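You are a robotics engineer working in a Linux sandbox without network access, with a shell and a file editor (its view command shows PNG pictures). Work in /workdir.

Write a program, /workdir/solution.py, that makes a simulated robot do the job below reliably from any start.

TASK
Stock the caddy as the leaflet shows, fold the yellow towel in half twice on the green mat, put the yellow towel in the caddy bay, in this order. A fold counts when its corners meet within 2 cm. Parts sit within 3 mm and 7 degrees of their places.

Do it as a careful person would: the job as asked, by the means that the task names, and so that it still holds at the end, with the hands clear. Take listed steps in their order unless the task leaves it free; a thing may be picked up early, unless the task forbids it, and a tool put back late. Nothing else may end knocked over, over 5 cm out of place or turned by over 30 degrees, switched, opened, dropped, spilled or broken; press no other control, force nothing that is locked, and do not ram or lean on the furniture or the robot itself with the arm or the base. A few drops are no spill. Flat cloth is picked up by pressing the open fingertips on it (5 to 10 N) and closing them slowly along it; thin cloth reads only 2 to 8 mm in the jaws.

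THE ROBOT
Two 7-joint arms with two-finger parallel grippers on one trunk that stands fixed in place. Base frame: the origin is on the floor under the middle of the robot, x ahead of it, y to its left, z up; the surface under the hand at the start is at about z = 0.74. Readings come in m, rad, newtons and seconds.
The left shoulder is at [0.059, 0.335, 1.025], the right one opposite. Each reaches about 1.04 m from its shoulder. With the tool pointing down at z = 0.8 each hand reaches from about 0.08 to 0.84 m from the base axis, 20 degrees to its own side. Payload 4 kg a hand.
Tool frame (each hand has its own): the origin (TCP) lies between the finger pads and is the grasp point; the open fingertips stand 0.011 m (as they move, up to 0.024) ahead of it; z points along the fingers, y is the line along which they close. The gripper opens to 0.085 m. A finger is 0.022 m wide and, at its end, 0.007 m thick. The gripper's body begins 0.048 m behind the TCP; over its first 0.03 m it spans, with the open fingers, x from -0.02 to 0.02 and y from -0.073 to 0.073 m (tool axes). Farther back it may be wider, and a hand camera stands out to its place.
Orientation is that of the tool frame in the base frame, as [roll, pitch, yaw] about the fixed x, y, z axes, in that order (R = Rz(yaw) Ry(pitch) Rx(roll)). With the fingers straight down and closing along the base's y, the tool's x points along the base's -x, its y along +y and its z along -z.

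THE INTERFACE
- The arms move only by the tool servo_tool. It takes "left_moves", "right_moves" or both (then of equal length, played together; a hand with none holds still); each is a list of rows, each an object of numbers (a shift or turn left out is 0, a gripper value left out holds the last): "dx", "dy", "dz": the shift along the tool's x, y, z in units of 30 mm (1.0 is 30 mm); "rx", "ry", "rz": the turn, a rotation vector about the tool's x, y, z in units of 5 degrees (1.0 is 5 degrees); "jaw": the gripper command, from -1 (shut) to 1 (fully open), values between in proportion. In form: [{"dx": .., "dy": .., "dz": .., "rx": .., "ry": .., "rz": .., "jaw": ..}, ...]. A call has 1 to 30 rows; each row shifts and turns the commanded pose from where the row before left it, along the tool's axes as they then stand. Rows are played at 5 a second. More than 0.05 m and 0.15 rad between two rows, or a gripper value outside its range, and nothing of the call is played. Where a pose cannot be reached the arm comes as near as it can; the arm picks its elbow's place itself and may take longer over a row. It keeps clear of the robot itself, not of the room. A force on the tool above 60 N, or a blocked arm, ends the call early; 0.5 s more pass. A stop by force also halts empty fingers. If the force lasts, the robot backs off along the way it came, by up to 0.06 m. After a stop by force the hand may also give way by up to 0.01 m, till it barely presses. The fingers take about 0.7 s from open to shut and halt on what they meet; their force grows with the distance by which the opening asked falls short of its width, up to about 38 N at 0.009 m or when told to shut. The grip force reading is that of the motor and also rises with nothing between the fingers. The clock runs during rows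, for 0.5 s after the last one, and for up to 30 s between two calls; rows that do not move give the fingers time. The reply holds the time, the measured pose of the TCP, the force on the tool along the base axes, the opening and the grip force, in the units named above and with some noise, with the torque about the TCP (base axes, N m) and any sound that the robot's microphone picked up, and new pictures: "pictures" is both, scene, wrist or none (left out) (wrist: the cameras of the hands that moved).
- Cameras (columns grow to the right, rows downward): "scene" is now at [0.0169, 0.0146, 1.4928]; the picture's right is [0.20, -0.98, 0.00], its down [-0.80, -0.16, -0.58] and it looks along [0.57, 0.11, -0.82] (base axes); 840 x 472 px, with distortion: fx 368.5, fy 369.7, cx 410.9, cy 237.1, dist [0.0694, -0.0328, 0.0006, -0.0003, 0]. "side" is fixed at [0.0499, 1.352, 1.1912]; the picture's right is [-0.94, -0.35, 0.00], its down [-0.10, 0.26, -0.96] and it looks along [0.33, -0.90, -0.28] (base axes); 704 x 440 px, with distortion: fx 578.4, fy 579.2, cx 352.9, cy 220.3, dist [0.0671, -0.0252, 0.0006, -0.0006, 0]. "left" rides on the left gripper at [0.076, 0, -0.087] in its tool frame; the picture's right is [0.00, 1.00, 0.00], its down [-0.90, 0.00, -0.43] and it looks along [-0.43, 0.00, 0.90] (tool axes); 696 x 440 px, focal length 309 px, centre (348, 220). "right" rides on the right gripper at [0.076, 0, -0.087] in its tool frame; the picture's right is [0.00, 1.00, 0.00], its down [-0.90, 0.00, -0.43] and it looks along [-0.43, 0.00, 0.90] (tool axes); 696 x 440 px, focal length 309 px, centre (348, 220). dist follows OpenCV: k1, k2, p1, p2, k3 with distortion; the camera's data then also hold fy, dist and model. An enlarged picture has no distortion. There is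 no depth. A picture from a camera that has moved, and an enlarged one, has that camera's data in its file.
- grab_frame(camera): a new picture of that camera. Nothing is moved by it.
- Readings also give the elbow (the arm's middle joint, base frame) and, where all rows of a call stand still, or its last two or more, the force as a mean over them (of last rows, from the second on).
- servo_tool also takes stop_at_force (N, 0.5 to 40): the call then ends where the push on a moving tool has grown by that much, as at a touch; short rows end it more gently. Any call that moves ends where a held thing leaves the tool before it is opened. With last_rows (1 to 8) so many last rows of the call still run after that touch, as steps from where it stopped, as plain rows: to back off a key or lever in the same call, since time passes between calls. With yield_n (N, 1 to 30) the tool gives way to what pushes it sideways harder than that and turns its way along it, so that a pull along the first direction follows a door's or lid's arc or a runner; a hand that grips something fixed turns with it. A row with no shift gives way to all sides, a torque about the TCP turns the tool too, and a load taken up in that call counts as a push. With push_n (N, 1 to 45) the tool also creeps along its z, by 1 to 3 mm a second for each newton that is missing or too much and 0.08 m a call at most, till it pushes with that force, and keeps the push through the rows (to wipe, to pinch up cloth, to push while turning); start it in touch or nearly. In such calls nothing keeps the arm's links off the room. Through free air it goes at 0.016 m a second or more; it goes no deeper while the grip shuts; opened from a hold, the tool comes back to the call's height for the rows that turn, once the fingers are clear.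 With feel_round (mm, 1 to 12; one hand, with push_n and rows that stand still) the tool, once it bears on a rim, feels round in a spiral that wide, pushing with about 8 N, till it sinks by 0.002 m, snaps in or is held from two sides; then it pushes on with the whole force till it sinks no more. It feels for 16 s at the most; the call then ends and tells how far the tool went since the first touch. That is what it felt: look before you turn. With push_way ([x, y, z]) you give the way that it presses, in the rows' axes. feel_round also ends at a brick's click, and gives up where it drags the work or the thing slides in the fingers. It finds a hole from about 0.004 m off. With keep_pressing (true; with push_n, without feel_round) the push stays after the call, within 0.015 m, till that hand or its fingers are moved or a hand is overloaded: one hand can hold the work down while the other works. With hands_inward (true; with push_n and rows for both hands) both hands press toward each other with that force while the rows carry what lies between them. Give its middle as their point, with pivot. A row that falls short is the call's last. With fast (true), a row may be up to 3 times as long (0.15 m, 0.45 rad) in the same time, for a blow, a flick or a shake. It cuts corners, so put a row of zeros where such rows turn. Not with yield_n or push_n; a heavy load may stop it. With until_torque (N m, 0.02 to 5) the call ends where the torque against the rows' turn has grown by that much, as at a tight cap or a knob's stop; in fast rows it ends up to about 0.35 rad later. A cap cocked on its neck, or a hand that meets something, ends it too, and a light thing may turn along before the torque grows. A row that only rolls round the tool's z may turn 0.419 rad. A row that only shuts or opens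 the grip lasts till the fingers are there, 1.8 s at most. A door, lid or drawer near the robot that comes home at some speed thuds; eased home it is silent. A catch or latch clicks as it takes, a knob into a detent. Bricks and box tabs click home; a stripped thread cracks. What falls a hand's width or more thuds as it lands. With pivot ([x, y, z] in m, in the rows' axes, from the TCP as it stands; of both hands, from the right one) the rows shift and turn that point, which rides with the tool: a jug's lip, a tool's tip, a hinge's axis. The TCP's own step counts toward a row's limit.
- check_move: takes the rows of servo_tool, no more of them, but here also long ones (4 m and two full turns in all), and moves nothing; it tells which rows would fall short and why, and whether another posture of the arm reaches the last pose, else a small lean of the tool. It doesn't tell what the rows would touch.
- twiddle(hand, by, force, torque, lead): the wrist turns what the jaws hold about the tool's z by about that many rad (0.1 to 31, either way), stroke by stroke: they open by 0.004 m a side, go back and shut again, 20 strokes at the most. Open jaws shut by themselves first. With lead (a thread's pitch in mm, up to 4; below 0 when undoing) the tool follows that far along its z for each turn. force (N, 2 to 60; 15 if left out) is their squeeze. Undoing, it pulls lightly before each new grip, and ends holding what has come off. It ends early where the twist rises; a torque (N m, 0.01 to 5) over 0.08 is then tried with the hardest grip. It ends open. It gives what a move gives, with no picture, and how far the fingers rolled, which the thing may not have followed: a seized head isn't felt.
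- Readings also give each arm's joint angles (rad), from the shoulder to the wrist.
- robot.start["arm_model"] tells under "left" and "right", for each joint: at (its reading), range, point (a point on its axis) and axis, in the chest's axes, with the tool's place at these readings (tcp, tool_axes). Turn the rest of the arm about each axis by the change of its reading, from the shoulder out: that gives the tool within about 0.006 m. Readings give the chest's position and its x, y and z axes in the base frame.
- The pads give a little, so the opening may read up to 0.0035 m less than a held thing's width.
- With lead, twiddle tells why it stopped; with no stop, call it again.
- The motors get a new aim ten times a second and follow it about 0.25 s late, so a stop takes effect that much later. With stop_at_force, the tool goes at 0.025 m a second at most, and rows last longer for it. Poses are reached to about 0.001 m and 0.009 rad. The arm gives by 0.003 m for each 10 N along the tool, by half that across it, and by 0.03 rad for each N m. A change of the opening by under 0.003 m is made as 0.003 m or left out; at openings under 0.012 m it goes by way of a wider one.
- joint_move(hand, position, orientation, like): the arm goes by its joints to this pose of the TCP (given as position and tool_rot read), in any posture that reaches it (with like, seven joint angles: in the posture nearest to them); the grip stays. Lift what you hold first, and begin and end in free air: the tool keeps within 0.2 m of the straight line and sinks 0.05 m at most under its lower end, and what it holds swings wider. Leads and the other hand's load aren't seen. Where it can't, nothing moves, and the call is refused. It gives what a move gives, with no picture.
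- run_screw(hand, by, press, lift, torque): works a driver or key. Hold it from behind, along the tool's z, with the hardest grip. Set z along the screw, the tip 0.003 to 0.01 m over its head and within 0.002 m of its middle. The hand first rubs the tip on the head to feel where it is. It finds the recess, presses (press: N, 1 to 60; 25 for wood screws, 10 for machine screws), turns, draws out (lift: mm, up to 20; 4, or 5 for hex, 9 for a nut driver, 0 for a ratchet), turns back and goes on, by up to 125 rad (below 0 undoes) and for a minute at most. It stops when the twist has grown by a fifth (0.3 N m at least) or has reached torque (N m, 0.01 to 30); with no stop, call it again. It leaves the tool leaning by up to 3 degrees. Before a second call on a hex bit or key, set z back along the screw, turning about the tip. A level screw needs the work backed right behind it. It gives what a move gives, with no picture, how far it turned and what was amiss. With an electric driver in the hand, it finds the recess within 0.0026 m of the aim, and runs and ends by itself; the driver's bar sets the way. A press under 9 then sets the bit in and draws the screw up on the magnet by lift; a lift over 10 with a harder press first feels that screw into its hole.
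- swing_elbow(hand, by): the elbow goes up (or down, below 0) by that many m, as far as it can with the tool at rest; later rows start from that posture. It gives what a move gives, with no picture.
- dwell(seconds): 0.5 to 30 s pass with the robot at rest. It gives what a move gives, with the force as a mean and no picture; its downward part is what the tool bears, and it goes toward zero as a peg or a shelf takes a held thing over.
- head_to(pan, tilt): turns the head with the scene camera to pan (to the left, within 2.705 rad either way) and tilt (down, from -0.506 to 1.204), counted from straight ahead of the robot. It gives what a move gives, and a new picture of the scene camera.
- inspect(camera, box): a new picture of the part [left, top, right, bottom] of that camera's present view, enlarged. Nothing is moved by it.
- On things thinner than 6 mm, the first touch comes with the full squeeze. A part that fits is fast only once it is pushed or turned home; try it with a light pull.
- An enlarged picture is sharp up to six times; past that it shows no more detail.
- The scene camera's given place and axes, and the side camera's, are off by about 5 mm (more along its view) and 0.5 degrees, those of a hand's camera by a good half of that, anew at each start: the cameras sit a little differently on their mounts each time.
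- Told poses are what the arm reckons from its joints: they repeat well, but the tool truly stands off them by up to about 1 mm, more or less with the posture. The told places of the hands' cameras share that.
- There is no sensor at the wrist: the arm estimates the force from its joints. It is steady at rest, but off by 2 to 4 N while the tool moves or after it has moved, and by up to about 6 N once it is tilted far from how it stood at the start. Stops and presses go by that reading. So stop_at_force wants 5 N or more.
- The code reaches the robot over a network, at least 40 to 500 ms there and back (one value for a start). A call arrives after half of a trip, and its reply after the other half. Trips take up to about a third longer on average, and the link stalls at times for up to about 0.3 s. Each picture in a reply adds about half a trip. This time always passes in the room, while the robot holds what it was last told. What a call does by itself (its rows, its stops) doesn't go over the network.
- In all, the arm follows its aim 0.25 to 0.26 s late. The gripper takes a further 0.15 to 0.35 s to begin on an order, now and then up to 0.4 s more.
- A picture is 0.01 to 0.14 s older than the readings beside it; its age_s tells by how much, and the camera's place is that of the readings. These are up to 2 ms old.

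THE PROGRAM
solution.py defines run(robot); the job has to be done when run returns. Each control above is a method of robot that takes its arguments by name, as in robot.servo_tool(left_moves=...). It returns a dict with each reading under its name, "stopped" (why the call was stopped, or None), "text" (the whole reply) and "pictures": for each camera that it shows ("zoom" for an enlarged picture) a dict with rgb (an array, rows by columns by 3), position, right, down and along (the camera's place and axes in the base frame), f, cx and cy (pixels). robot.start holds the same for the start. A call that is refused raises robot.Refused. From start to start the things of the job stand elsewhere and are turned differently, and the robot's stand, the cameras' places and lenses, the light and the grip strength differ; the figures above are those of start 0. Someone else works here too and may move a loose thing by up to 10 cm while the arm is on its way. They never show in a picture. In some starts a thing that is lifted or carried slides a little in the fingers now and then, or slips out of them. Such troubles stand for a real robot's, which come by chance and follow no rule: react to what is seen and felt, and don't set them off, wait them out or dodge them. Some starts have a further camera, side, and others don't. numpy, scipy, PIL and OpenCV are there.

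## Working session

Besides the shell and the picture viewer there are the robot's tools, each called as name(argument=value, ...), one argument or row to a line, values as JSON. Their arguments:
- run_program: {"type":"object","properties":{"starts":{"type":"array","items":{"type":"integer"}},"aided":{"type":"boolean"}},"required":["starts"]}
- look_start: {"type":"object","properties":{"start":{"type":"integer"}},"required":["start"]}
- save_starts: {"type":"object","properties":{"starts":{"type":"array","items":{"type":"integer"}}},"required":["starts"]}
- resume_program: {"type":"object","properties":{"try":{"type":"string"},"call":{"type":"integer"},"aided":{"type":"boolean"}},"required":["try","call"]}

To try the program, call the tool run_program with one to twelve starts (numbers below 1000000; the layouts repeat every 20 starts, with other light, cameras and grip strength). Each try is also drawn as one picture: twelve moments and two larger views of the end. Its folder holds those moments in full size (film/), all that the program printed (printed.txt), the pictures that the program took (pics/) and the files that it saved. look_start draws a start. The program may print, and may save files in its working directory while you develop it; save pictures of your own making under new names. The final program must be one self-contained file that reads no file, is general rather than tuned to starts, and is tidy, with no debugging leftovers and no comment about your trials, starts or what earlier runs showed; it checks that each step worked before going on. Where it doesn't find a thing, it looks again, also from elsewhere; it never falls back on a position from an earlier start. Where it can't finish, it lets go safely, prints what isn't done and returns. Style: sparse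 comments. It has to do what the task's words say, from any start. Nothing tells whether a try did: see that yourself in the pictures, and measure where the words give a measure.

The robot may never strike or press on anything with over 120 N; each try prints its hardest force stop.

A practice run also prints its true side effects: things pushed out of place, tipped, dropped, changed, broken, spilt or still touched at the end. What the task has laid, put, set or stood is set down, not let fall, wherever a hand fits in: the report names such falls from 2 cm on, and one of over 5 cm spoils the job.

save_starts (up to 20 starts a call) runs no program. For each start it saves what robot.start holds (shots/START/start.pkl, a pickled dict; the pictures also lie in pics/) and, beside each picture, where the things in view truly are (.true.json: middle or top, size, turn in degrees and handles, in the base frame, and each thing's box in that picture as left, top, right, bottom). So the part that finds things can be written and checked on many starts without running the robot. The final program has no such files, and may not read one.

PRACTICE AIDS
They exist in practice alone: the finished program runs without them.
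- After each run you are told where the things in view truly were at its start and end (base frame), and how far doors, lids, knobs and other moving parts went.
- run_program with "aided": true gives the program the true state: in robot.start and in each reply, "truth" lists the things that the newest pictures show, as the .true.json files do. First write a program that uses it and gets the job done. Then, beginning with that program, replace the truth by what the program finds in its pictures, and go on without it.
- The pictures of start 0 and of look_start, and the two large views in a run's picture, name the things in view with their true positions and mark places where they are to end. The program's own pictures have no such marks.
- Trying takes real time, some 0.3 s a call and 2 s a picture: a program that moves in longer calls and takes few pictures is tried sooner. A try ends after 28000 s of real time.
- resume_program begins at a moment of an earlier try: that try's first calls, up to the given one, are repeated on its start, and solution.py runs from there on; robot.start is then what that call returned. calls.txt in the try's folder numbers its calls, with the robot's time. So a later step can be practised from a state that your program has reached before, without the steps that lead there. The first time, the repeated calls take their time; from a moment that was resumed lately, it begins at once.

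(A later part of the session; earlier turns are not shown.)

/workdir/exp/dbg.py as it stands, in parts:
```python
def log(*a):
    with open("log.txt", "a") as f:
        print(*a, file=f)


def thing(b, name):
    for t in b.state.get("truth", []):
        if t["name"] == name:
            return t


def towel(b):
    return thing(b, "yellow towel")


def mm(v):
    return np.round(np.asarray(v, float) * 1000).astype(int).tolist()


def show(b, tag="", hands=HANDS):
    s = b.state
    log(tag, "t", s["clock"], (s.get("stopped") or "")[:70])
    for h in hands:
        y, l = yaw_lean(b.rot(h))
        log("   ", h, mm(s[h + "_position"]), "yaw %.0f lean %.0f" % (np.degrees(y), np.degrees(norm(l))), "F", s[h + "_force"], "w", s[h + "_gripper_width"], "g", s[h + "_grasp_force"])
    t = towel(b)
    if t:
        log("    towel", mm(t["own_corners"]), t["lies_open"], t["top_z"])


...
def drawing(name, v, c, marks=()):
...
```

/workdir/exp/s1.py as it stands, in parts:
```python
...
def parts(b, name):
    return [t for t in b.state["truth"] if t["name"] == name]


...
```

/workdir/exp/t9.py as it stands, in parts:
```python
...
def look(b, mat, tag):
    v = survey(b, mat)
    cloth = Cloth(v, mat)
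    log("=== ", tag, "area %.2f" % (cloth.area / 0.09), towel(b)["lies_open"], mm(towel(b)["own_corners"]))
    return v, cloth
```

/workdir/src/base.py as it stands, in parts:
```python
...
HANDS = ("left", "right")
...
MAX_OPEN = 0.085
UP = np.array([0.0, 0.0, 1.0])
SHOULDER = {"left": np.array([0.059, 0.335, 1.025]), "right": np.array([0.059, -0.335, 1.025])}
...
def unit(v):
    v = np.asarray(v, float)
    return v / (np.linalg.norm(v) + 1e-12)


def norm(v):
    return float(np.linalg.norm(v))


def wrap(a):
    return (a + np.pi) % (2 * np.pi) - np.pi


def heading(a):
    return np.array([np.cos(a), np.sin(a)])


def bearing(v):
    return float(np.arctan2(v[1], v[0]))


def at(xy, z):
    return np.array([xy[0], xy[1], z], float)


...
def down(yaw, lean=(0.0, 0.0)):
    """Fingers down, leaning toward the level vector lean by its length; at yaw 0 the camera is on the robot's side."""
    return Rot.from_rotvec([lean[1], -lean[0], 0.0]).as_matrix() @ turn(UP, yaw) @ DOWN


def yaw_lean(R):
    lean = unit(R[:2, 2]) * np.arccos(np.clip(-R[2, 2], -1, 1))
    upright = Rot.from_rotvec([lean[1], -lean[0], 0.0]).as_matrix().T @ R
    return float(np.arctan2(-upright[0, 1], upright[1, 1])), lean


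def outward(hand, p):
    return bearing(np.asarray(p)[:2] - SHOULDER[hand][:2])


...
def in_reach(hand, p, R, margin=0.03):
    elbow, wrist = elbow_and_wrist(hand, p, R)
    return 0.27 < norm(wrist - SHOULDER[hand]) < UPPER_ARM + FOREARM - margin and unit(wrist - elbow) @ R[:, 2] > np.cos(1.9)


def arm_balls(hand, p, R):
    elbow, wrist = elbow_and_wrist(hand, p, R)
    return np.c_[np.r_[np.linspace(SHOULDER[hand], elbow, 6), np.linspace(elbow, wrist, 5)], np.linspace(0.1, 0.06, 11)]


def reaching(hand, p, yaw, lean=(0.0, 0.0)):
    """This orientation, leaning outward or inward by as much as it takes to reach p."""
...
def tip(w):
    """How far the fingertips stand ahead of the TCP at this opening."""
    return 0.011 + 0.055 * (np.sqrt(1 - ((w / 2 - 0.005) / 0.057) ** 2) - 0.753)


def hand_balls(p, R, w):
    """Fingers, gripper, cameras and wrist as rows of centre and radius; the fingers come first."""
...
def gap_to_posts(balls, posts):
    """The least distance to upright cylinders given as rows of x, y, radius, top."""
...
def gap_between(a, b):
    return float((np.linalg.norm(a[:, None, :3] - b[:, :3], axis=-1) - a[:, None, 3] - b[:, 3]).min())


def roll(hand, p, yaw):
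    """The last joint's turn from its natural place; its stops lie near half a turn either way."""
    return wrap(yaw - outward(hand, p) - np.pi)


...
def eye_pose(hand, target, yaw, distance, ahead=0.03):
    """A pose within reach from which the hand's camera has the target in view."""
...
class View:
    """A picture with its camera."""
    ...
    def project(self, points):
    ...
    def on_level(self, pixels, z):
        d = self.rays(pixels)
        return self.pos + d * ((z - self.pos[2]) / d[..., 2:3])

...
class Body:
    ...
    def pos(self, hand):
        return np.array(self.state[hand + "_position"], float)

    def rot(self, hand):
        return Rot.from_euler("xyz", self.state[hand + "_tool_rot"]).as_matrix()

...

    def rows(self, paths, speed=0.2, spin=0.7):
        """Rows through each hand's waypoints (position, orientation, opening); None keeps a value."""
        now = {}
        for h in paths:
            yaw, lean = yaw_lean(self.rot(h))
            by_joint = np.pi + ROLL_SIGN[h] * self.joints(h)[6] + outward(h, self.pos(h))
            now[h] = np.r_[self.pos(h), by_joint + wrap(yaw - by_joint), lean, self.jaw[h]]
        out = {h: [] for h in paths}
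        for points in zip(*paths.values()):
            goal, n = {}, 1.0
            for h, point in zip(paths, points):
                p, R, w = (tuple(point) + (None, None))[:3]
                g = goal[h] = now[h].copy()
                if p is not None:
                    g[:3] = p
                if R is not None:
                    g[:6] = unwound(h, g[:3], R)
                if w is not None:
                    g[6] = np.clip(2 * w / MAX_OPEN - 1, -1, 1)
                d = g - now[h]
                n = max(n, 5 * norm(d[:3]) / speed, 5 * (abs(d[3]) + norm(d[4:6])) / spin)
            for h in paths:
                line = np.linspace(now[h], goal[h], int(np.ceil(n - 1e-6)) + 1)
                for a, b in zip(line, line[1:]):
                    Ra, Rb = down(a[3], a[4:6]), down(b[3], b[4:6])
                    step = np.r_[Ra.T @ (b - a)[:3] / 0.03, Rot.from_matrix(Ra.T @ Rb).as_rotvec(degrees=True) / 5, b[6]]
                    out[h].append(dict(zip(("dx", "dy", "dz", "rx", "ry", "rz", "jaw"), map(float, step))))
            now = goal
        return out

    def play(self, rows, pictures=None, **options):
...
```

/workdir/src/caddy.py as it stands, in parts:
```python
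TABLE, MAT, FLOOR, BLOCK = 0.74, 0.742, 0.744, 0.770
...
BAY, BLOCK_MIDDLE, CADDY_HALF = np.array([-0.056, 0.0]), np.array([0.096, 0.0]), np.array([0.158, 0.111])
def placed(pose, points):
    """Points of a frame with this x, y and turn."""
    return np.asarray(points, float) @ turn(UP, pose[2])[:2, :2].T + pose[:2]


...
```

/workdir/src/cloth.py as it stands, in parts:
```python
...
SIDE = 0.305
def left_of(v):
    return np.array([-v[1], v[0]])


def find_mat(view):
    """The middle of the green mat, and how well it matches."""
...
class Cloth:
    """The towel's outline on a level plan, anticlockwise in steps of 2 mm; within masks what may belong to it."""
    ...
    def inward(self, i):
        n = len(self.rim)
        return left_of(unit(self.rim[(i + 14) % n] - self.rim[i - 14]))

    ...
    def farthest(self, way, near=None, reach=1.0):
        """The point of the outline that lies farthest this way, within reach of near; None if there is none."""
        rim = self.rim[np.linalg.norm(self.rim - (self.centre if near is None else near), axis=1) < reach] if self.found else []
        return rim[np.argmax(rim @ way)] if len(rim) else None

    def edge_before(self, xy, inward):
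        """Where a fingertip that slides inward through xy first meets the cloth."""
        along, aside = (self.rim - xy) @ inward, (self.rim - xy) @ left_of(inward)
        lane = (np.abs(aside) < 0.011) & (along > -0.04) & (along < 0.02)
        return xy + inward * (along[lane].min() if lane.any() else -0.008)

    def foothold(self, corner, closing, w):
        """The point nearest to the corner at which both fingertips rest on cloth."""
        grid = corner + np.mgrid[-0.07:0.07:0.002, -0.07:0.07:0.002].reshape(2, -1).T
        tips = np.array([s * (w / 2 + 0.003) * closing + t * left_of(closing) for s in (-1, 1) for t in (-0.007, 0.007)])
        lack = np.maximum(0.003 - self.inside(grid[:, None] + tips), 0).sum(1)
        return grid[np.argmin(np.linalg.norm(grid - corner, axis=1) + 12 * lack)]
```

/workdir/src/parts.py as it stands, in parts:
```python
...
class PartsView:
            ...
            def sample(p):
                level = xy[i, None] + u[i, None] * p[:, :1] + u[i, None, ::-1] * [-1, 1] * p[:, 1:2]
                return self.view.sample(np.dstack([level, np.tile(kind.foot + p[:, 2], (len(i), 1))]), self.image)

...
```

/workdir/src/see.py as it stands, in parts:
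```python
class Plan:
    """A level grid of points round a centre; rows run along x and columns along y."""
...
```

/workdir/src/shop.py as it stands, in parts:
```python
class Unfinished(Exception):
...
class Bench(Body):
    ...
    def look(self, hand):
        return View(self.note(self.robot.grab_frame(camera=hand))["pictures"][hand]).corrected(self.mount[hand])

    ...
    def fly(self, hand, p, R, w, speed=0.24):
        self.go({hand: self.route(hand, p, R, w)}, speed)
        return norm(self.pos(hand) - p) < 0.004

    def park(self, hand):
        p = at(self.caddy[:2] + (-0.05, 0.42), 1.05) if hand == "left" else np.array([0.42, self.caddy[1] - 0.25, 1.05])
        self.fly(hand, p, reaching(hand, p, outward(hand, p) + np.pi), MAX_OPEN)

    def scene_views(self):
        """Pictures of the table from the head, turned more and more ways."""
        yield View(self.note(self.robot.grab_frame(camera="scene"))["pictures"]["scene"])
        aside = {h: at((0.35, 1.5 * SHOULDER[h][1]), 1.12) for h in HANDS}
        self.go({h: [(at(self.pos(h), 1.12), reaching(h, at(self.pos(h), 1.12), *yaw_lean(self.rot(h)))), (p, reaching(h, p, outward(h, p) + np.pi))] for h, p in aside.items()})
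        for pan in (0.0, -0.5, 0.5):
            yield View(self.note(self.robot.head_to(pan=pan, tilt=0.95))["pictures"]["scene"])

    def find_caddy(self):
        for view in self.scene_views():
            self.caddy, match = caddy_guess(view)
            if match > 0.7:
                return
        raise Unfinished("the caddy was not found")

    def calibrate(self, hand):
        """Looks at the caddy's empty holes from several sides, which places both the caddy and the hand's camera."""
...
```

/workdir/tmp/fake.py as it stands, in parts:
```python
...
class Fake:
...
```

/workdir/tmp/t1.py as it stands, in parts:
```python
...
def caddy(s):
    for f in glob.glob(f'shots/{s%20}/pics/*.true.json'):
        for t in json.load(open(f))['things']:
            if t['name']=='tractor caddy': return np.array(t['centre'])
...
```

```bash
cd /workdir; cat >> src/cloth.py <<'E'

    def legs(self, i):
        """Where the straight stretches of the outline on both sides of point i end."""
        n = len(self.rim)
        reach = [max(k for k in range(5, min(155, n // 2), 5) if k == 5 or self.stray(*(i, (i + s * k) % n)[::s]) < 0.007) for s in (1, -1)]
        return (i + reach[0]) % n, (i - reach[1]) % n

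    def box(self):
        """The sides of the smallest rectangle round it, short one first."""
        return np.sort(cv2.minAreaRect(self.rim.astype(np.float32))[1])
E
cat > src/towel.py <<'E'


X, Y = np.eye(2)
SHUT_TIP = 0.024
LEANS = sorted((l for l in np.mgrid[-1.12:1.13:0.07, -1.12:1.13:0.07].reshape(2, -1).T if norm(l) < 1.13), key=norm)


class Lost(Exception):
    """The towel left a hand, or the hands could not follow."""


class Spot:
    """A place to pinch: a tip of the outline and the way from it into the cloth.

    One fingertip is set down outside the edge and ploughs the cloth against the other, which takes every layer at its very end.
    With on_top both are set down on the cloth, which takes the top layer alone.
    """

    def __init__(self, tip, inward, closing, w, on_top=False, slack=0.0):
        self.tip, self.inward, self.closing, self.w, self.on_top, self.slack = tip, inward, closing, w, on_top, slack

    def pose(self, cloth, tip_xy, closing, yaw, side):
        if self.on_top:
            outer, tilt = cloth.foothold(tip_xy, closing, self.w) - self.w / 2 * closing, 0.0
        else:
            outer, tilt = cloth.edge_before(tip_xy + 0.012 * self.inward, closing) - 0.0045 * closing, 0.07
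        R = down(yaw, tilt * closing + side * heading(yaw))
        across = R[:, 1] * np.sign(R[:2, 1] @ closing)
        return at(outer, MAT + 0.0065 * tilt + 0.011 * abs(np.sin(side))) + self.w / 2 * across - tip(self.w) * R[:, 2], R

    def ways(self, cloth, hand, posts, swing=0.0):
        """The hand's ways to pinch here and then to turn by swing, best first, as cost, closing direction, yaw, side lean and the arm's balls."""
        found = []
        for off in np.radians(np.arange(-90, 91, 15)):
            closing = heading(bearing(self.closing) + off)
            if abs(off) > self.slack + 0.01 or self.slack and closing @ self.inward < 0.3:
                continue
            for yaw in bearing(closing) + np.array([1, -1]) * np.pi / 2:
                r = roll(hand, self.tip, yaw)
                if abs(r) > 2.75 or abs(r + swing) > 2.75 - 0.3 * min(abs(swing), 1):
                    continue
                upright = self.pose(cloth, self.tip, closing, yaw, 0.0)
                for side in (0, 0.05, -0.05, 0.1, -0.1, 0.2, -0.2, 0.3, -0.3, 0.45, -0.45, 0.6, -0.6, 0.8, -0.8):
                    R = down(yaw, yaw_lean(upright[1])[1] + side * heading(yaw))
                    p = upright[0] + 0.02 * (upright[1] - R)[:, 2]
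                    if in_reach(hand, p, R, 0.02) and in_reach(hand, p + 0.06 * UP, R, 0.02):
                        balls = hand_balls(p, R, self.w)
                        if gap_to_posts(balls, posts) > 0.005:
                            cost = 0.5 * abs(off) + (0.4 if self.on_top else 1.0) * abs(side) + 0.02 * abs(r) + 0.5 * max(0, abs(r) - 2.5)
                            found.append((cost, closing, yaw, side, np.r_[balls, arm_balls(hand, p, R)]))
        return sorted(found, key=lambda f: f[0])


def pair_ways(cloth, spots, posts, swing):
    """The best ways for both hands together, and their cost."""
    lefts, rights = (spots[h].ways(cloth, h, posts, swing) for h in HANDS)
    for f, g in sorted(((f, g) for f in lefts for g in rights), key=lambda t: t[0][0] + t[1][0])[:2000]:
        if gap_between(f[4], g[4]) > 0.02:
            return {"left": f, "right": g}, f[0] + g[0]
    return None, np.inf


def posture(hand, xy, height, yaw, posts, lean=(0.0, 0.0)):
    """The pose with the shut fingertips here, leaning by as little as reach and the things on the table ask."""
    for extra in LEANS + LEANS[:1]:
        R = down(yaw, extra + lean)
        p = at(xy, MAT + height + 0.011 * np.sin(norm(extra))) - SHUT_TIP * R[:, 2]
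        if in_reach(hand, p, R) and gap_to_posts(hand_balls(p, R, 0.02)[4:], posts) > 0.012:
            break
    return p, R


class Bar:
    """Both hands with the towel between them, as the ends of a level bar that points from the right hand to the left."""

    def __init__(self, job):
        self.job, self.posts = job, job.posts()
        self.measure()
        self.yaws = {h: yaw_lean(job.rot(h))[0] - self.angle for h in HANDS}

    def measure(self):
        left, right = (self.job.fingertips(h)[:2] for h in HANDS)
        self.middle, self.length, self.angle = (left + right) / 2, norm(left - right), bearing(left - right)

    def poses(self, xy, height, angle, length):
        for apart in np.arange(0, 0.6, 0.05):
            poses = {h: posture(h, xy + s * length / 2 * heading(angle), height, self.yaws[h] + angle, self.posts, -s * apart * heading(angle))
                     for h, s in zip(HANDS, (1, -1))}
            if gap_between(*(hand_balls(*poses[h], 0.02) for h in HANDS)) > 0.02:
                break
        return poses

    def go(self, *stops, angle=None, length=None, speed=0.12, strict=True, **options):
        """Through these stops, each a middle and a height over the mat; the angle and the length change on the way to the first."""
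        self.measure()
        angle, length = self.angle + (0 if angle is None else wrap(angle - self.angle)), length or self.length
        now = np.r_[self.middle, self.job.fingertips("left")[2] - MAT, self.angle, self.length]
        steps = []
        for xy, height in stops:
            goal = np.r_[xy, height, angle, length]
            n = int(max(norm((goal - now)[:3]) / 0.1, abs((goal - now)[3]) / 0.3)) + 1
            steps += [self.poses(q[:2], *q[2:]) for q in np.linspace(now, goal, n + 1)[1:]]
            now = goal
        self.job.go({h: [s[h] for s in steps] for h in HANDS}, speed, **options)
        self.measure()
        short = not options and max(norm(self.job.pos(h) - steps[-1][h][0]) for h in HANDS) > 0.01
        if strict and (short or not all(map(self.job.holds_cloth, HANDS))):
            log("LOST", short, [self.job.width(h) for h in HANDS])
            raise Lost


class Folder(Bench):
    """Spreads the towel, folds it twice and lays it in the caddy."""

    def fingertips(self, hand):
        return self.pos(hand) + SHUT_TIP * self.rot(hand)[:, 2]

    def holds_cloth(self, hand):
        return self.jaw[hand] < -0.99 and self.width(hand) > 0.001

    def survey_towel(self):
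        way = heading(outward("left", self.mat))
        aside = np.array([min(self.mat[0], 0.45), self.mat[1] - 0.45, 1.05])
        self.go({"left": [(at(self.mat - 0.12 * way, 1.12), down(bearing(-way), 0.42 * way), MAX_OPEN)],
                 "right": [(aside, down(outward("right", aside) + np.pi), 0.04)]}, speed=0.24)
        self.view = self.look("left")
        return Cloth(self.view, self.mat, Plan(self.mat, 0.36, 0.0015, MAT + 0.003))

    def pinch(self, cloth, spots, ways):
        """Pinches at these spots after a closer look at each; False, with nothing held, if that fails."""
        poses = {h: spots[h].pose(cloth, spots[h].tip, *ways[h][1:4]) for h in spots}
        high = {h: at(p[:2] + 0.03 * (len(spots) - 1) * np.sign(SHOULDER[h][1]) * Y, 0.95) for h, (p, R) in poses.items()}
        self.go({h: [(high[h], reaching(h, high[h], *yaw_lean(R)), spots[h].w), (p + 0.06 * UP, R)] for h, (p, R) in poses.items()}, speed=0.22)
        for h, spot in spots.items():
            close = Cloth(self.look(h), self.mat, Plan(spot.tip, 0.1, 0.001, MAT + 0.002))
            tip_xy = close.farthest(-spot.inward, spot.tip, 0.018)
            if tip_xy is None or norm(self.pos(h) - poses[h][0] - 0.06 * UP) > 0.006:
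                log("NOT THERE", h, tip_xy)
                self.rise(spots)
                return False
            poses[h] = spot.pose(close, tip_xy, *ways[h][1:4])
            log("   tip", h, mm(tip_xy), "moved", mm(tip_xy - spot.tip), "true", nearest_corner(self, tip_xy), "top" * spot.on_top, "side %.2f" % ways[h][3])
        self.go({h: [(p + 0.025 * UP, R), (p + 0.005 * UP,)] for h, (p, R) in poses.items()}, speed=0.1)
        rows = {}
        for h, spot in spots.items():
            widths = np.linspace(spot.w, 0.012 + 0.25 * max(spot.w - 0.033, 0), 6)
            slide = np.sign(poses[h][1][:2, 1] @ ways[h][1]) * (widths[0] - widths[1]) / 2 / 0.03
            rows[h] = [{"jaw": self.jaw[h]}] * 4 + [{"dy": slide, "jaw": 2 * w / MAX_OPEN - 1} for w in widths[1:]]
        self.play(rows, push_n=5)
        self.go({h: [(self.pos(h) + z / 1000 * UP, None, 0.0) for z in (1, 1.5, 2, 2.5, 3, 3.5, 4, 6, 12, 20, 28)] for h in spots})
        log("   pinched", [self.width(h) for h in spots], [nearest_corner(self, self.fingertips(h)) for h in spots])
        if all(map(self.holds_cloth, spots)):
            return True
        self.go({h: [(self.pos(h) - 0.02 * UP,)] for h in spots}, speed=0.1)
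        self.let_go({h: -ways[h][1] for h in spots}, 0.04)
        return False

    def rise(self, hands):
        tops = {h: at(self.pos(h)[:2] + 0.03 * np.sign(SHOULDER[h][1]) * Y, max(self.pos(h)[2], 0.95)) for h in hands}
        self.go({h: [(p, reaching(h, p, *yaw_lean(self.rot(h))))] for h, p in tops.items()})

    def let_go(self, ways, w, sweep=0.015):
        """Opens toward each hand's way and strokes on along it, so that the pinched end lies down flat."""
        start = {h: self.pos(h) for h in ways}
        self.go({h: [(start[h] + at(way * w * k / 4, 0), None, w * k / 2) for k in (1, 2)] + [(None,)] * 2 for h, way in ways.items()})
        self.go({h: [(start[h] + at(way * (w / 2 + sweep), 0.008),), (start[h] + at(way * (w / 2 + 1.3 * sweep), 0.05),)] for h, way in ways.items()}, speed=0.05)
        self.let_go_at = [p[:2] for p in start.values()]
        self.rise(ways)

    def shake_out(self, cloth):
        """Hangs the towel from one outlying point and draws it down across the mat, which leaves a corner at its tail."""
        tips = sorted(cloth.tips(), key=lambda t: -0.05 * t[1] - norm(cloth.rim[t[0]] - cloth.centre) - self.dice.normal(0, 0.01))
        posts = self.posts()
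        for i, _ in tips:
            spot = Spot(cloth.rim[i], cloth.inward(i), cloth.inward(i), 0.045, slack=1.2)
            ways = spot.ways(cloth, "left", posts)
            if ways:
                break
        else:
            raise Unfinished("the towel is out of reach")
        drawing("it%02d" % self.round, self.view, cloth, [spot.tip])
        if not self.pinch(cloth, {"left": spot}, {"left": ways[0]}):
            return
        way, start = unit((0.6, 0.8)), self.mat - 0.15
        stops = ((self.fingertips("left"), 0.15), (start, 0.46), (start, 0.42), (start + 0.36 * way, 0.07), (start + 0.42 * way, 0.015))
        yaws = (ways[0][2], *[bearing(way) + np.pi / 2] * 4)
        path = [posture("left", xy, height, yaw, posts) for (xy, height), yaw in zip(stops, yaws)]
        self.go({"left": [path[0], posture("left", stops[0][0], 0.36, yaws[0], posts), path[1]]})
        self.go({"left": path[2:]}, speed=0.12)
        self.let_go({"left": way}, 0.04)

    def choose_pair(self, cloth):
        """Two points that likely lie on one edge of the towel, with the ways to pinch them, and whether they are its corners."""
        posts, like = self.posts(), dict(cloth.tips())
        pairs = [(i, j) for i in like for j in like if i != j]
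        for i in [i for i in like if like[i] > 0.2]:
            after, before = cloth.legs(i)
            pairs += [(i, after), (before, i)]
        options = []
        for i, j in pairs:
            d, stray, q = norm(cloth.rim[i] - cloth.rim[j]), cloth.stray(i, j), [like.get(k, 0.0) for k in (i, j)]
            stale = sum(norm(cloth.rim[k] - xy) < 0.06 for k in (i, j) for xy in self.let_go_at)
            if d > 0.11 and (j - i) % len(cloth.rim) < len(cloth.rim) / 2:
                score = 0.12 * sum(np.sqrt(q)) + 0.5 * min(d, 0.62 - d) - (2 - 1.5 * np.sqrt(min(q))) * stray - 0.06 * stale
                clean = cloth.area > 0.7 * SIDE ** 2 and min(q) > 0.1 and 0.27 < d < 0.335 and stray < 0.015
                options.append((score + self.dice.normal(0, 0.002 * self.round), i, j, clean))
        best = (0.1, None)
        for score, i, j, clean in sorted(options)[::-1]:
            if score < best[0]:
                break
            n = left_of(unit(cloth.rim[j] - cloth.rim[i]))
            for ends in ((i, j), (j, i)):
                angle = bearing(cloth.rim[ends[0]] - cloth.rim[ends[1]])
                for fold in {clean, False}:
                    swing = wrap((0 if fold else np.pi / 2) - angle)
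                    if abs(swing) < 2.0:
                        layered = [cloth.area < 0.6 * SIDE ** 2 and like.get(k, 0) > 0.2 and min(norm(cloth.rim[e] - cloth.rim[k]) for e in cloth.legs(k)) > 0.12 for k in ends]
                        spots = {h: Spot(cloth.rim[k], cloth.inward(k), n, 0.04 if top or cloth.area < 0.6 * SIDE ** 2 else 0.033, top, 0.0 if fold else 1.6)
                                 for h, k, top in zip(HANDS, ends, layered)}
                        ways, cost = pair_ways(cloth, spots, posts, swing)
                        if score + 0.05 * fold - 0.04 * cost - 0.005 * abs(swing) > best[0]:
                            best = score + 0.05 * fold - 0.04 * cost - 0.005 * abs(swing), (spots, ways, fold)
        log("   best %.3f" % best[0], best[1] and best[1][2])
        return best[1]

    def hang(self, bar, xy, height, angle):
        bar.go((bar.middle, min(0.16, height)), (bar.middle, height), length=bar.length - 0.006, speed=0.15)
        bar.go((xy, height), angle=angle, speed=0.15)

    def stretch(self, bar, height):
        bar.go((bar.middle, height), length=0.44, stop_at_force=5)
        log("   taut", mm(bar.length), [nearest_corner(self, self.fingertips(h)) for h in HANDS])
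        return bar.length - 0.006

    def spread(self, bar, stretched=None):
        """Lays the hanging towel down away from the robot, so that its free edge ends up within easy reach."""
        start = np.array([max(self.mat[0] - 0.19, 0.3), self.mat[1]])
        try:
            if not stretched:
                self.hang(bar, start, 0.37, np.pi / 2)
                stretched = self.stretch(bar, 0.37)
        except Lost:
            pass
        if any(map(self.holds_cloth, HANDS)):
            length = min(stretched or bar.length, 0.4)
            bar.go((bar.middle, 0.37), length=length, strict=False)
            bar.go((start, 0.37), angle=np.pi / 2, strict=False)
            bar.go((start, 0.33), (start + 0.26 * X, 0.07), (start + 0.32 * X, 0.02), (start + 0.335 * X, 0.008), strict=False)
        self.let_go({h: X for h in HANDS}, 0.03)

    def tail_corners(self, bar, way, expected, reach):
        """The corners of the layer on the mat that the hands, going this way, are about to meet; each hand looks at its own."""
        corners = []
        for h, s, near in zip(HANDS, (1, -1), expected):
            view, plan = self.look(h), Plan(near, reach + 0.04, 0.001, MAT + 0.002)
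            hidden_to = view.on_level(view.project(self.fingertips(h)), MAT)[:2] @ way + 0.008
            cloth = Cloth(view, self.mat, plan, plan.points[..., :2] @ way > hidden_to)
            corner = cloth.farthest(way + s * heading(bar.angle), near, reach)
            log("   tail", h, corner is not None and (mm(corner), mm(corner - near), nearest_corner(self, corner)))
            if corner is None:
                raise Lost
            corners.append(corner)
        return np.array(corners)

    def fold_back(self, bar, tail, way, span, width, layers):
        """Lays the lower half of the hanging cloth from its tail on against way, and the held half back onto it."""
        half = span / 2
        bar.go((bar.middle, span + 0.005), (tail - (half + 0.035) * way, half - 0.025), (tail - half * way, half - 0.012), speed=0.1)
        side = heading(bar.angle) * width / 2
        corners = self.tail_corners(bar, way, (tail + side, tail - side), 0.07)
        log("   width", mm(norm(corners[0] - corners[1]) - width))
        if abs(norm(corners[0] - corners[1]) - width) > 0.025:
            raise Lost
        for short, height in ((0.04, 0.03), (0.012, 0.005 + 0.003 * layers)):
            angle = bearing(corners[0] - corners[1])
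            way = left_of(heading(angle)) * np.sign(left_of(heading(angle)) @ way)
            bar.go((corners.mean(0) - short * way, height), angle=angle, speed=0.08)
            if short > 0.02:
                corners = self.tail_corners(bar, way, corners, 0.02)
        gaps(self, "placed", way, heading(angle))
        self.let_go({h: way for h in HANDS}, 0.016 + 0.004 * layers)
        gaps(self, "let go", way, heading(angle))

    def first_fold(self, bar):
        tail = np.array([np.clip(0.52, self.mat[0] - 0.04, self.mat[0] + 0.04), self.mat[1] - 0.14])
        length = None
        try:
            self.hang(bar, tail - 0.02 * Y, 0.35, 0.0)
            length = self.stretch(bar, 0.35)
            if not 0.25 < length < 0.32:
                raise Lost
            bar.go((bar.middle, 0.35), length=length)
            self.fold_back(bar, tail, -Y, 2 * SIDE - (length + 0.02), length + 0.02, 1)
            return True
        except Lost:
            self.spread(bar, length)
            return False

    def take_near_edge(self, cloth, w):
        """Pinches all layers of a folded towel at both ends of the edge that faces the robot."""
        left, right = cloth.farthest(Y - X), cloth.farthest(-Y - X)
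        e = unit(left - right)
        spots = {"left": Spot(left, unit(-left_of(e) - e), -left_of(e), w), "right": Spot(right, unit(-left_of(e) + e), -left_of(e), w)}
        ways, _ = pair_ways(cloth, spots, self.posts(), 0.0)
        log("   near edge", ways and [(np.degrees(f[2]).round(), f[3]) for f in ways.values()])
        return bool(ways) and self.pinch(cloth, spots, ways)

    def second_fold(self, cloth):
        width, span = cloth.box()
        if not self.take_near_edge(cloth, 0.04):
            return False
        bar = Bar(self)
        tail = np.array([max(self.mat[0] - 0.18, 0.36), self.mat[1] - 0.09])
        try:
            bar.go((bar.middle + 0.08 * X, 0.15), (bar.middle + 0.2 * X, span + 0.02))
            bar.go((tail - 0.02 * X, span + 0.03), angle=np.pi / 2)
            self.fold_back(bar, tail, -X, span, width, 2)
            return True
        except Lost:
            self.spread(bar)
            return False

    def carry(self, cloth):
        span = (cloth.farthest(X) - cloth.farthest(-X))[0]
        if not self.take_near_edge(cloth, 0.045):
            return False
        bar = Bar(self)
        way, angle = -heading(self.caddy[2]), self.caddy[2] + np.pi / 2
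        middle = placed(self.caddy, BAY) - 0.006 * way
        tail, edge = middle - span / 2 * way, middle + span / 2 * way
        high = span + 0.055
        try:
            bar.go((bar.middle + 0.03 * X, 0.08), (bar.middle + 0.1 * X, span + 0.01), (bar.middle + 0.1 * X, high), speed=0.1)
            bar.go((np.array([middle[0], bar.middle[1]]), high), (middle, high), (tail, high), angle=angle, speed=0.1)
            gaps(self, "hung", way, heading(angle))
            bar.go((tail, span + 0.005), (edge - 0.035 * way, 0.04), (edge - 0.012 * way, 0.017), speed=0.06)
        except Lost:
            self.spread(bar)
            return False
        gaps(self, "placed", way, heading(angle))
        self.let_go({h: way for h in HANDS}, 0.024, 0.003)
        gaps(self, "let go", way, heading(angle))
        return True

    def fold(self):
        self.dice, self.let_go_at = np.random.default_rng(0), []
        folds = 0
        for self.round in range(ROUNDS):
            cloth = self.survey_towel()
            if not cloth.found:
                raise Unfinished("the towel was not found")
            log("===", self.round, self.state["clock"], "folds", folds, "area %.2f" % (cloth.area / SIDE ** 2), "box", mm(cloth.box()), towel(self)["lies_open"], mm(towel(self)["own_corners"]))
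            if folds:
                drawing("it%02d" % self.round, self.view, cloth)
                gaps(self, "lying", X, Y)
            if folds == 2:
                if self.carry(cloth):
                    return
                folds = 0
            elif folds == 1:
                folds = 2 * self.second_fold(cloth)
            else:
                choice = self.choose_pair(cloth) if self.let_go_at else None
                if not choice:
                    self.shake_out(cloth)
                    continue
                spots, ways, fold = choice
                drawing("it%02d" % self.round, self.view, cloth, [s.tip for s in spots.values()])
                if self.pinch(cloth, spots, ways):
                    if fold:
                        folds = int(self.first_fold(Bar(self)))
                    else:
                        self.spread(Bar(self))
        raise Unfinished("the towel is not folded")
E
cat >> exp/dbg.py <<'E'


ROUNDS = 11


def nearest_corner(b, p):
    t = towel(b)
    if not t:
        return None
    d = np.array(t["own_corners"])[:, :len(p)] - p
    i = int(np.argmin(np.linalg.norm(d, axis=1)))
    return i, mm(d[i])


def gaps(b, tag, way, side):
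    t = towel(b)
    if not t:
        return log("   gaps", tag, "no truth")
    c = np.array(t["own_corners"])
    d = np.linalg.norm(c[:, None] - c, axis=-1)
    q = np.c_[c[:, :2] @ way, c[:, :2] @ side, c[:, 2] - MAT]
    if d.max() < 0.1:
        o = np.argsort(q[:, 2])
        log("   gaps", tag, "max", mm(d.max()), [(int(i), mm(q[i] - q[o[0]] * [1, 1, 0])) for i in o])
    else:
        pairs = min((((0, 1), (2, 3)), ((0, 3), (1, 2))), key=lambda p: d[p[0]] + d[p[1]])
        pairs = [sorted(p, key=lambda i: q[i, 2]) for p in sorted(pairs, key=lambda p: -q[p[0], 1])]
        log("   gaps", tag, [((int(i), int(j)), mm(q[j] - q[i])) for i, j in pairs])
E
cat > exp/r2.py <<'E'


def run(robot):
    b = Folder(robot)
    view = View(robot.start["pictures"]["scene"])
    b.find_caddy()
    guess = b.caddy
    for h in HANDS:
        b.calibrate(h)
    b.mat = find_mat(view)[0] + (b.caddy - guess)[:2]
    log("cal", [b.mount[h].round(5).tolist() for h in HANDS], b.caddy.round(4).tolist(), b.mat.round(4).tolist())
    b.stocked = list(range(8))
    try:
        b.fold()
    except Unfinished as e:
        log("UNFINISHED", e)
    bay = at(placed(b.caddy, BAY), FLOOR)
    b.park("right")
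    b.fly("left", *eye_pose("left", bay, outward("left", bay) + np.pi, 0.2, 0.0), MAX_OPEN)
    cv2.imwrite("it99.jpg", b.look("left").sample(Plan(bay, 0.19, 0.001, 0.75).points)[::-1, ::-1, ::-1])
    gaps(b, "end", X, Y)
E
cat > mk2.sh <<'E'
cd /workdir; ./mk.sh src/base.py src/see.py src/caddy.py src/parts.py src/cloth.py src/shop.py src/towel.py exp/dbg.py "$@"
E
chmod +x mk2.sh; ./mk2.sh exp/r2.py
cat > tmp/fake2.py <<'E'
# dry run of the towel moves on a drawn towel, to find slips in the code and rows out of reach
import sys,os,time; sys.path.insert(0,'/workdir/tmp')
from fake import *
import solution as S
os.makedirs('/workdir/tmp/f',exist_ok=True); os.chdir('/workdir/tmp/f')
def pic(b,hand,poly):
    R=b.rot(hand); p=b.pos(hand)
    j=dict(position=p+R@[.076,0,-.087],right=R@[0,1,0],down=R@[-.9,0,-.43],along=R@[-.43,0,.9],f=309,cx=348,cy=220,rgb=np.zeros((440,696,3),np.uint8))
    j['rgb'][:]=(70,80,65); v=S.View(j)
    cv2.fillPoly(v.rgb,[np.round(v.project([S.at(q,.744) for q in poly])).astype(np.int32)],(200,150,50)); return v
def rect(x0,x1,y0,y1): return [(x0,y0),(x1,y0),(x1,y1),(x0,y1)]
for k in map(int,sys.argv[1:]):
    r=Fake(k,[]); b=S.Folder(r); c=np.array(S.thing(b,'tractor caddy')['centre']); b.caddy=np.r_[c[:2],0]; m=b.mat=c[:2]+[.025,.345]
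    b.stocked=list(range(8)); b.dice=np.random.default_rng(0); b.let_go_at=[]; b.round=0
    st={}; b.look=lambda h: pic(b,h,st['p'])
    old=r.servo_tool; worst=[1,1]
    def servo(**kw):
        if 'stop_at_force' in kw: kw={h:v[:2] for h,v in kw.items() if 'moves' in h}; kw={h:[dict(x,**{a:x[a]*.1 for a in('dx','dy','dz','rx','ry','rz')}) for x in v] for h,v in kw.items()}
        n=max(len(v) for h,v in kw.items() if 'moves' in h)
        for i in range(n):
            out=old(**{h:v[i:i+1] for h,v in kw.items() if 'moves' in h}); b.state.update(out)
            B={h:S.hand_balls(b.pos(h),b.rot(h),b.width(h)) for h in S.HANDS}
            g=min(S.gap_to_posts(B[h][4:],b.posts()) for h in B); gb=S.gap_between(*[np.r_[B[h],S.arm_balls(h,b.pos(h),b.rot(h))] for h in B])
            rr=max(abs(S.roll(h,b.pos(h),S.yaw_lean(b.rot(h))[0])) for h in B)
            if g<.004 or gb<.01 or rr>2.8: print('   ',st['t'],'gap',round(g,3),round(gb,3),'roll',round(rr,2),S.mm(b.pos('left')),S.mm(b.pos('right')))
        return out
    r.servo_tool=servo; t=time.time(); print(k,m)
    x0=max(m[0]-.19,.3)+.025; st['p']=rect(x0,x0+.3,m[1]-.15,m[1]+.15); st['t']='shake'
    b.shake_out(b.survey_towel()); st['t']='spread'
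    cl=b.survey_towel(); b.let_go_at=[np.array(st['p'][1]),np.array(st['p'][2])]; sp,w,f=b.choose_pair(cl); b.pinch(cl,sp,w); b.spread(S.Bar(b)); st['t']='f1'
    cl=b.survey_towel(); sp,w,f=b.choose_pair(cl); b.pinch(cl,sp,w); xc=np.clip(.52,m[0]-.04,m[0]+.04)
    st['p']=rect(xc-.15,xc+.15,m[1]-.14,m[1]+.01); r1=b.first_fold(S.Bar(b)); st['t']='f2'
    tc=b.tail_corners; x1=max(m[0]-.18,.36)
    def tc2(*a): st['p']=rect(x1,x1+.15,m[1]-.165,m[1]-.015); return tc(*a)
    b.tail_corners=tc2; r2=b.second_fold(b.survey_towel()); st['t']='carry'; r3=b.carry(b.survey_towel()); print('  ',f,r1,r2,r3,'%.0fs'%(time.time()-t))
E
python3 tmp/fake2.py 0 1 5 7 10 2>&1 | awk '{k=$1 $2; if(k==p && ($1=="unreachable"||$2=="gap")){n++} else {if(n)print "   ...",n; n=0; print}; p=k}' | head -80
```

```text
0 [0.6   0.335]
Traceback (most recent call last):
  File "/workdir/tmp/fake2.py", line 30, in <module>
    cl=b.survey_towel(); b.let_go_at=[np.array(st['p'][1]),np.array(st['p'][2])]; sp,w,f=b.choose_pair(cl); b.pinch(cl,sp,w); b.spread(S.Bar(b)); st['t']='f1'
                                                                                                            ~~~~~~~^^^^^^^^^
  File "/workdir/solution.py", line 997, in pinch
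    log("   tip", h, mm(tip_xy), "moved", mm(tip_xy - spot.tip), "true", nearest_corner(self, tip_xy), "top" * spot.on_top, "side %.2f" % ways[h][3])
                                                                                                       ~~~~~~^~~~~~~~~~~~~
TypeError: can't multiply sequence by non-int of type 'numpy.bool'
```

```bash
cd /workdir; sed -i 's/"top" \* spot.on_top/"top" * int(spot.on_top)/' src/towel.py; ./mk2.sh exp/r2.py; cat > tmp/f2.sh <<'E'
python3 /workdir/tmp/fake2.py "$@" 2>&1 | awk '{k=($1=="unreachable")?$1 $2 $3:$1 $2; if(k==p && ($1=="unreachable"||$2=="gap")){n++} else {if(n)print "   ...",n; n=0; print}; p=k}' | head -70
E
sh tmp/f2.sh 0 1 5 7 10
```

```text
0 [0.6   0.335]
  unreachable 220 left [0.775 0.473 0.782] [ 0. -0.]
  unreachable 221 left [0.776 0.473 0.79 ] [ 0. -0.]
  unreachable 222 left [0.777 0.473 0.799] [ 0. -0.]
  unreachable 223 left [0.778 0.473 0.807] [ 0. -0.]
  unreachable 224 left [0.779 0.473 0.816] [ 0. -0.]
  unreachable 225 left [0.78  0.473 0.824] [ 0. -0.]
  unreachable 225 right [0.772 0.187 0.826] [0.35 0.42]
  unreachable 226 left [0.78  0.481 0.856] [0.06 0.01]
    f1 gap 0.256 0.002 roll 0.7 [672, 237, 1117] [409, 164, 1117]
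   ... 55
   True True True True 3s
1 [0.65  0.235]
    shake gap 0.263 0.245 roll 2.92 [453, 102, 1032] [457, -292, 1023]
  unreachable 116 left [0.774 0.45  0.806] [ 0. -0.]
  unreachable 117 left [0.775 0.451 0.814] [ 0. -0.]
  unreachable 118 left [0.775 0.452 0.823] [ 0. -0.]
  unreachable 119 left [0.776 0.453 0.831] [ 0. -0.]
  unreachable 223 right [0.816 0.091 0.793] [0.42 0.21]
  unreachable 224 right [0.817 0.091 0.801] [0.42 0.21]
  unreachable 225 right [0.818 0.091 0.81 ] [0.42 0.21]
  unreachable 226 left [0.825 0.374 0.817] [0.14 0.  ]
  unreachable 226 right [0.819 0.091 0.818] [0.42 0.21]
  unreachable 227 left [0.826 0.374 0.825] [0.14 0.  ]
  unreachable 227 right [0.82  0.091 0.826] [0.42 0.21]
    f1 gap 0.244 -0.001 roll 0.78 [739, 80, 1119] [470, 75, 1116]
   ... 51
   True True True True 3s
5 [0.5   0.135]
    f1 gap 0.147 -0.001 roll 0.85 [657, 34, 1034] [381, 31, 1033]
   ... 29
   True True True True 3s
7 [0.5   0.335]
    f1 gap 0.225 0.009 roll 0.68 [612, 257, 1116] [356, 163, 1116]
   ... 56
   True True True True 3s
10 [0.45  0.285]
    shake gap 0.247 0.288 roll 2.91 [433, 149, 1069] [458, -287, 1078]
  unreachable 223 right [0.664 0.145 0.809] [0.14 0.07]
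  unreachable 224 right [0.665 0.145 0.817] [0.14 0.07]
  unreachable 225 right [0.666 0.145 0.825] [0.14 0.07]
    f1 gap 0.193 0.005 roll 0.76 [599, 187, 1116] [333, 116, 1116]
   ... 42
   True True True True 3s
```

```bash
cd /workdir; python3 - <<'E'
s=open('src/towel.py').read()
s=s.replace('''        self.go({h: [(start[h] + at(way * w * k / 4, 0), None, w * k / 2) for k in (1, 2)] + [(None,)] * 2 for h, way in ways.items()})
        self.go({h: [(start[h] + at(way * (w / 2 + sweep), 0.008),), (start[h] + at(way * (w / 2 + 1.3 * sweep), 0.05),)] for h, way in ways.items()}, speed=0.05)
''','''        self.go({h: [(start[h] + at(way * w * k / 4, 0), None, w * k / 2) for k in (1, 2)] + [(None,)] * 2 for h, way in ways.items()})
        self.go({h: [self.leaning(h, start[h] + at(way * (w / 2 + k * sweep), z)) for k, z in ((1, 0.008), (1.3, 0.05))] for h, way in ways.items()}, speed=0.05)
''')
s=s.replace('''        tops = {h: at(self.pos(h)[:2] + 0.03 * np.sign(SHOULDER[h][1]) * Y, max(self.pos(h)[2], 0.95)) for h in hands}
        self.go({h: [(p, reaching(h, p, *yaw_lean(self.rot(h))))] for h, p in tops.items()})
''','''        self.go({h: [self.leaning(h, at(self.pos(h)[:2] + k * np.sign(SHOULDER[h][1]) * Y, max(self.pos(h)[2], z))) for k, z in ((0, 0.88), (0.03, 0.96))] for h in hands})
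''')
s=s.replace("SHUT_TIP = 0.024\n","SHUT_TIP = 0.024\nSKEW = 0.3\n")
s=s.replace("swing = wrap((0 if fold else np.pi / 2) - angle)","swing = wrap((SKEW if fold else np.pi / 2) - angle)")
s=s.replace("self.mat[1] - 0.14])\n        length = None","self.mat[1] - 0.11])\n        way, length = -left_of(heading(SKEW)), None")
s=s.replace("self.hang(bar, tail - 0.02 * Y, 0.35, 0.0)","self.hang(bar, tail + 0.02 * way, 0.35, SKEW)").replace("self.fold_back(bar, tail, -Y,","self.fold_back(bar, tail, way,")
s=s.replace('''        left, right = cloth.farthest(Y - X), cloth.farthest(-Y - X)
''','''        left, right = (cloth.farthest(heading(angle + s * 2.36)) for s in (1, -1))
''').replace("def take_near_edge(self, cloth, w):","def take_near_edge(self, cloth, angle, w):").replace("take_near_edge(cloth, 0.04)","take_near_edge(cloth, SKEW, 0.04)").replace("take_near_edge(cloth, 0.045)","take_near_edge(cloth, 0.0, 0.045)")
s=s.replace("bar.go((bar.middle + 0.08 * X, 0.15), (bar.middle + 0.2 * X, span + 0.02))","bar.go((bar.middle + 0.08 * heading(SKEW), 0.15), (bar.middle + 0.2 * heading(SKEW), span + 0.02))")
open('src/towel.py','w').write(s)
s=open('src/base.py').read()
s=s.replace('''    def rows(self''','''    def leaning(self, hand, p):
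        """The pose at p with the hand turned as it is, as far as that is in reach."""
        return p, reaching(hand, p, *yaw_lean(self.rot(hand)))

    def rows(self''')
open('src/base.py','w').write(s)
s=open('src/shop.py').read()
s=s.replace("(at(self.pos(h), 1.12), reaching(h, at(self.pos(h), 1.12), *yaw_lean(self.rot(h))))","self.leaning(h, at(self.pos(h), 1.12))")
open('src/shop.py','w').write(s)
s=open('tmp/fake2.py').read()
s=s.replace("rect(xc-.15,xc+.15,m[1]-.14,m[1]+.01)","S.placed(np.array([xc,m[1]-.11,S.SKEW]),rect(-.15,.15,0,.15))")
open('tmp/fake2.py','w').write(s)
E
./mk2.sh exp/r2.py; sh tmp/f2.sh 0 1 2 5 7 10 18
```

```text
0 [0.6   0.335]
    f1 gap 0.223 0.006 roll 0.63 [695, 247, 1086] [432, 163, 1085]
   ... 32
   True True True True 3s
1 [0.65  0.235]
    shake gap 0.263 0.245 roll 2.92 [453, 102, 1032] [457, -292, 1023]
    f1 gap 0.236 0.002 roll 0.54 [728, 202, 1035] [467, 119, 1033]
   ... 26
   True True True True 3s
2 [0.6   0.235]
    shake gap 0.219 0.281 roll 3.0 [454, 91, 1063] [531, -324, 1002]
   ... 1
    f1 gap 0.246 0.003 roll 0.59 [691, 147, 1118] [435, 65, 1116]
   ... 27
   True True True True 3s
5 [0.5   0.135]
   True True True True 3s
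7 [0.5   0.335]
    f1 gap 0.172 0.003 roll 0.68 [656, 247, 1085] [394, 163, 1085]
   ... 28
   True True True True 3s
10 [0.45  0.285]
    shake gap 0.247 0.288 roll 2.91 [433, 149, 1069] [458, -287, 1078]
    f1 gap 0.179 0.006 roll 0.68 [627, 197, 1117] [364, 115, 1116]
   ... 27
   True True True True 3s
18 [0.5   0.185]
    shake gap 0.225 0.289 roll 2.84 [375, 41, 1038] [473, -405, 1020]
    f1 gap 0.182 0.008 roll 0.64 [634, 178, 1008] [368, 95, 1008]
   ... 12
   True True True True 3s
```

```bash
cd /workdir; sed -i 's/if abs(r) > 2.75 or abs(r + swing) > 2.75 - 0.3 \* min(abs(swing), 1):/if abs(r) > (2.5 if self.slack else 2.75) or abs(r + swing) > 2.75 - 0.3 * min(abs(swing), 1):/' src/towel.py; ./mk2.sh exp/r2.py
```

```text
(no output)
```

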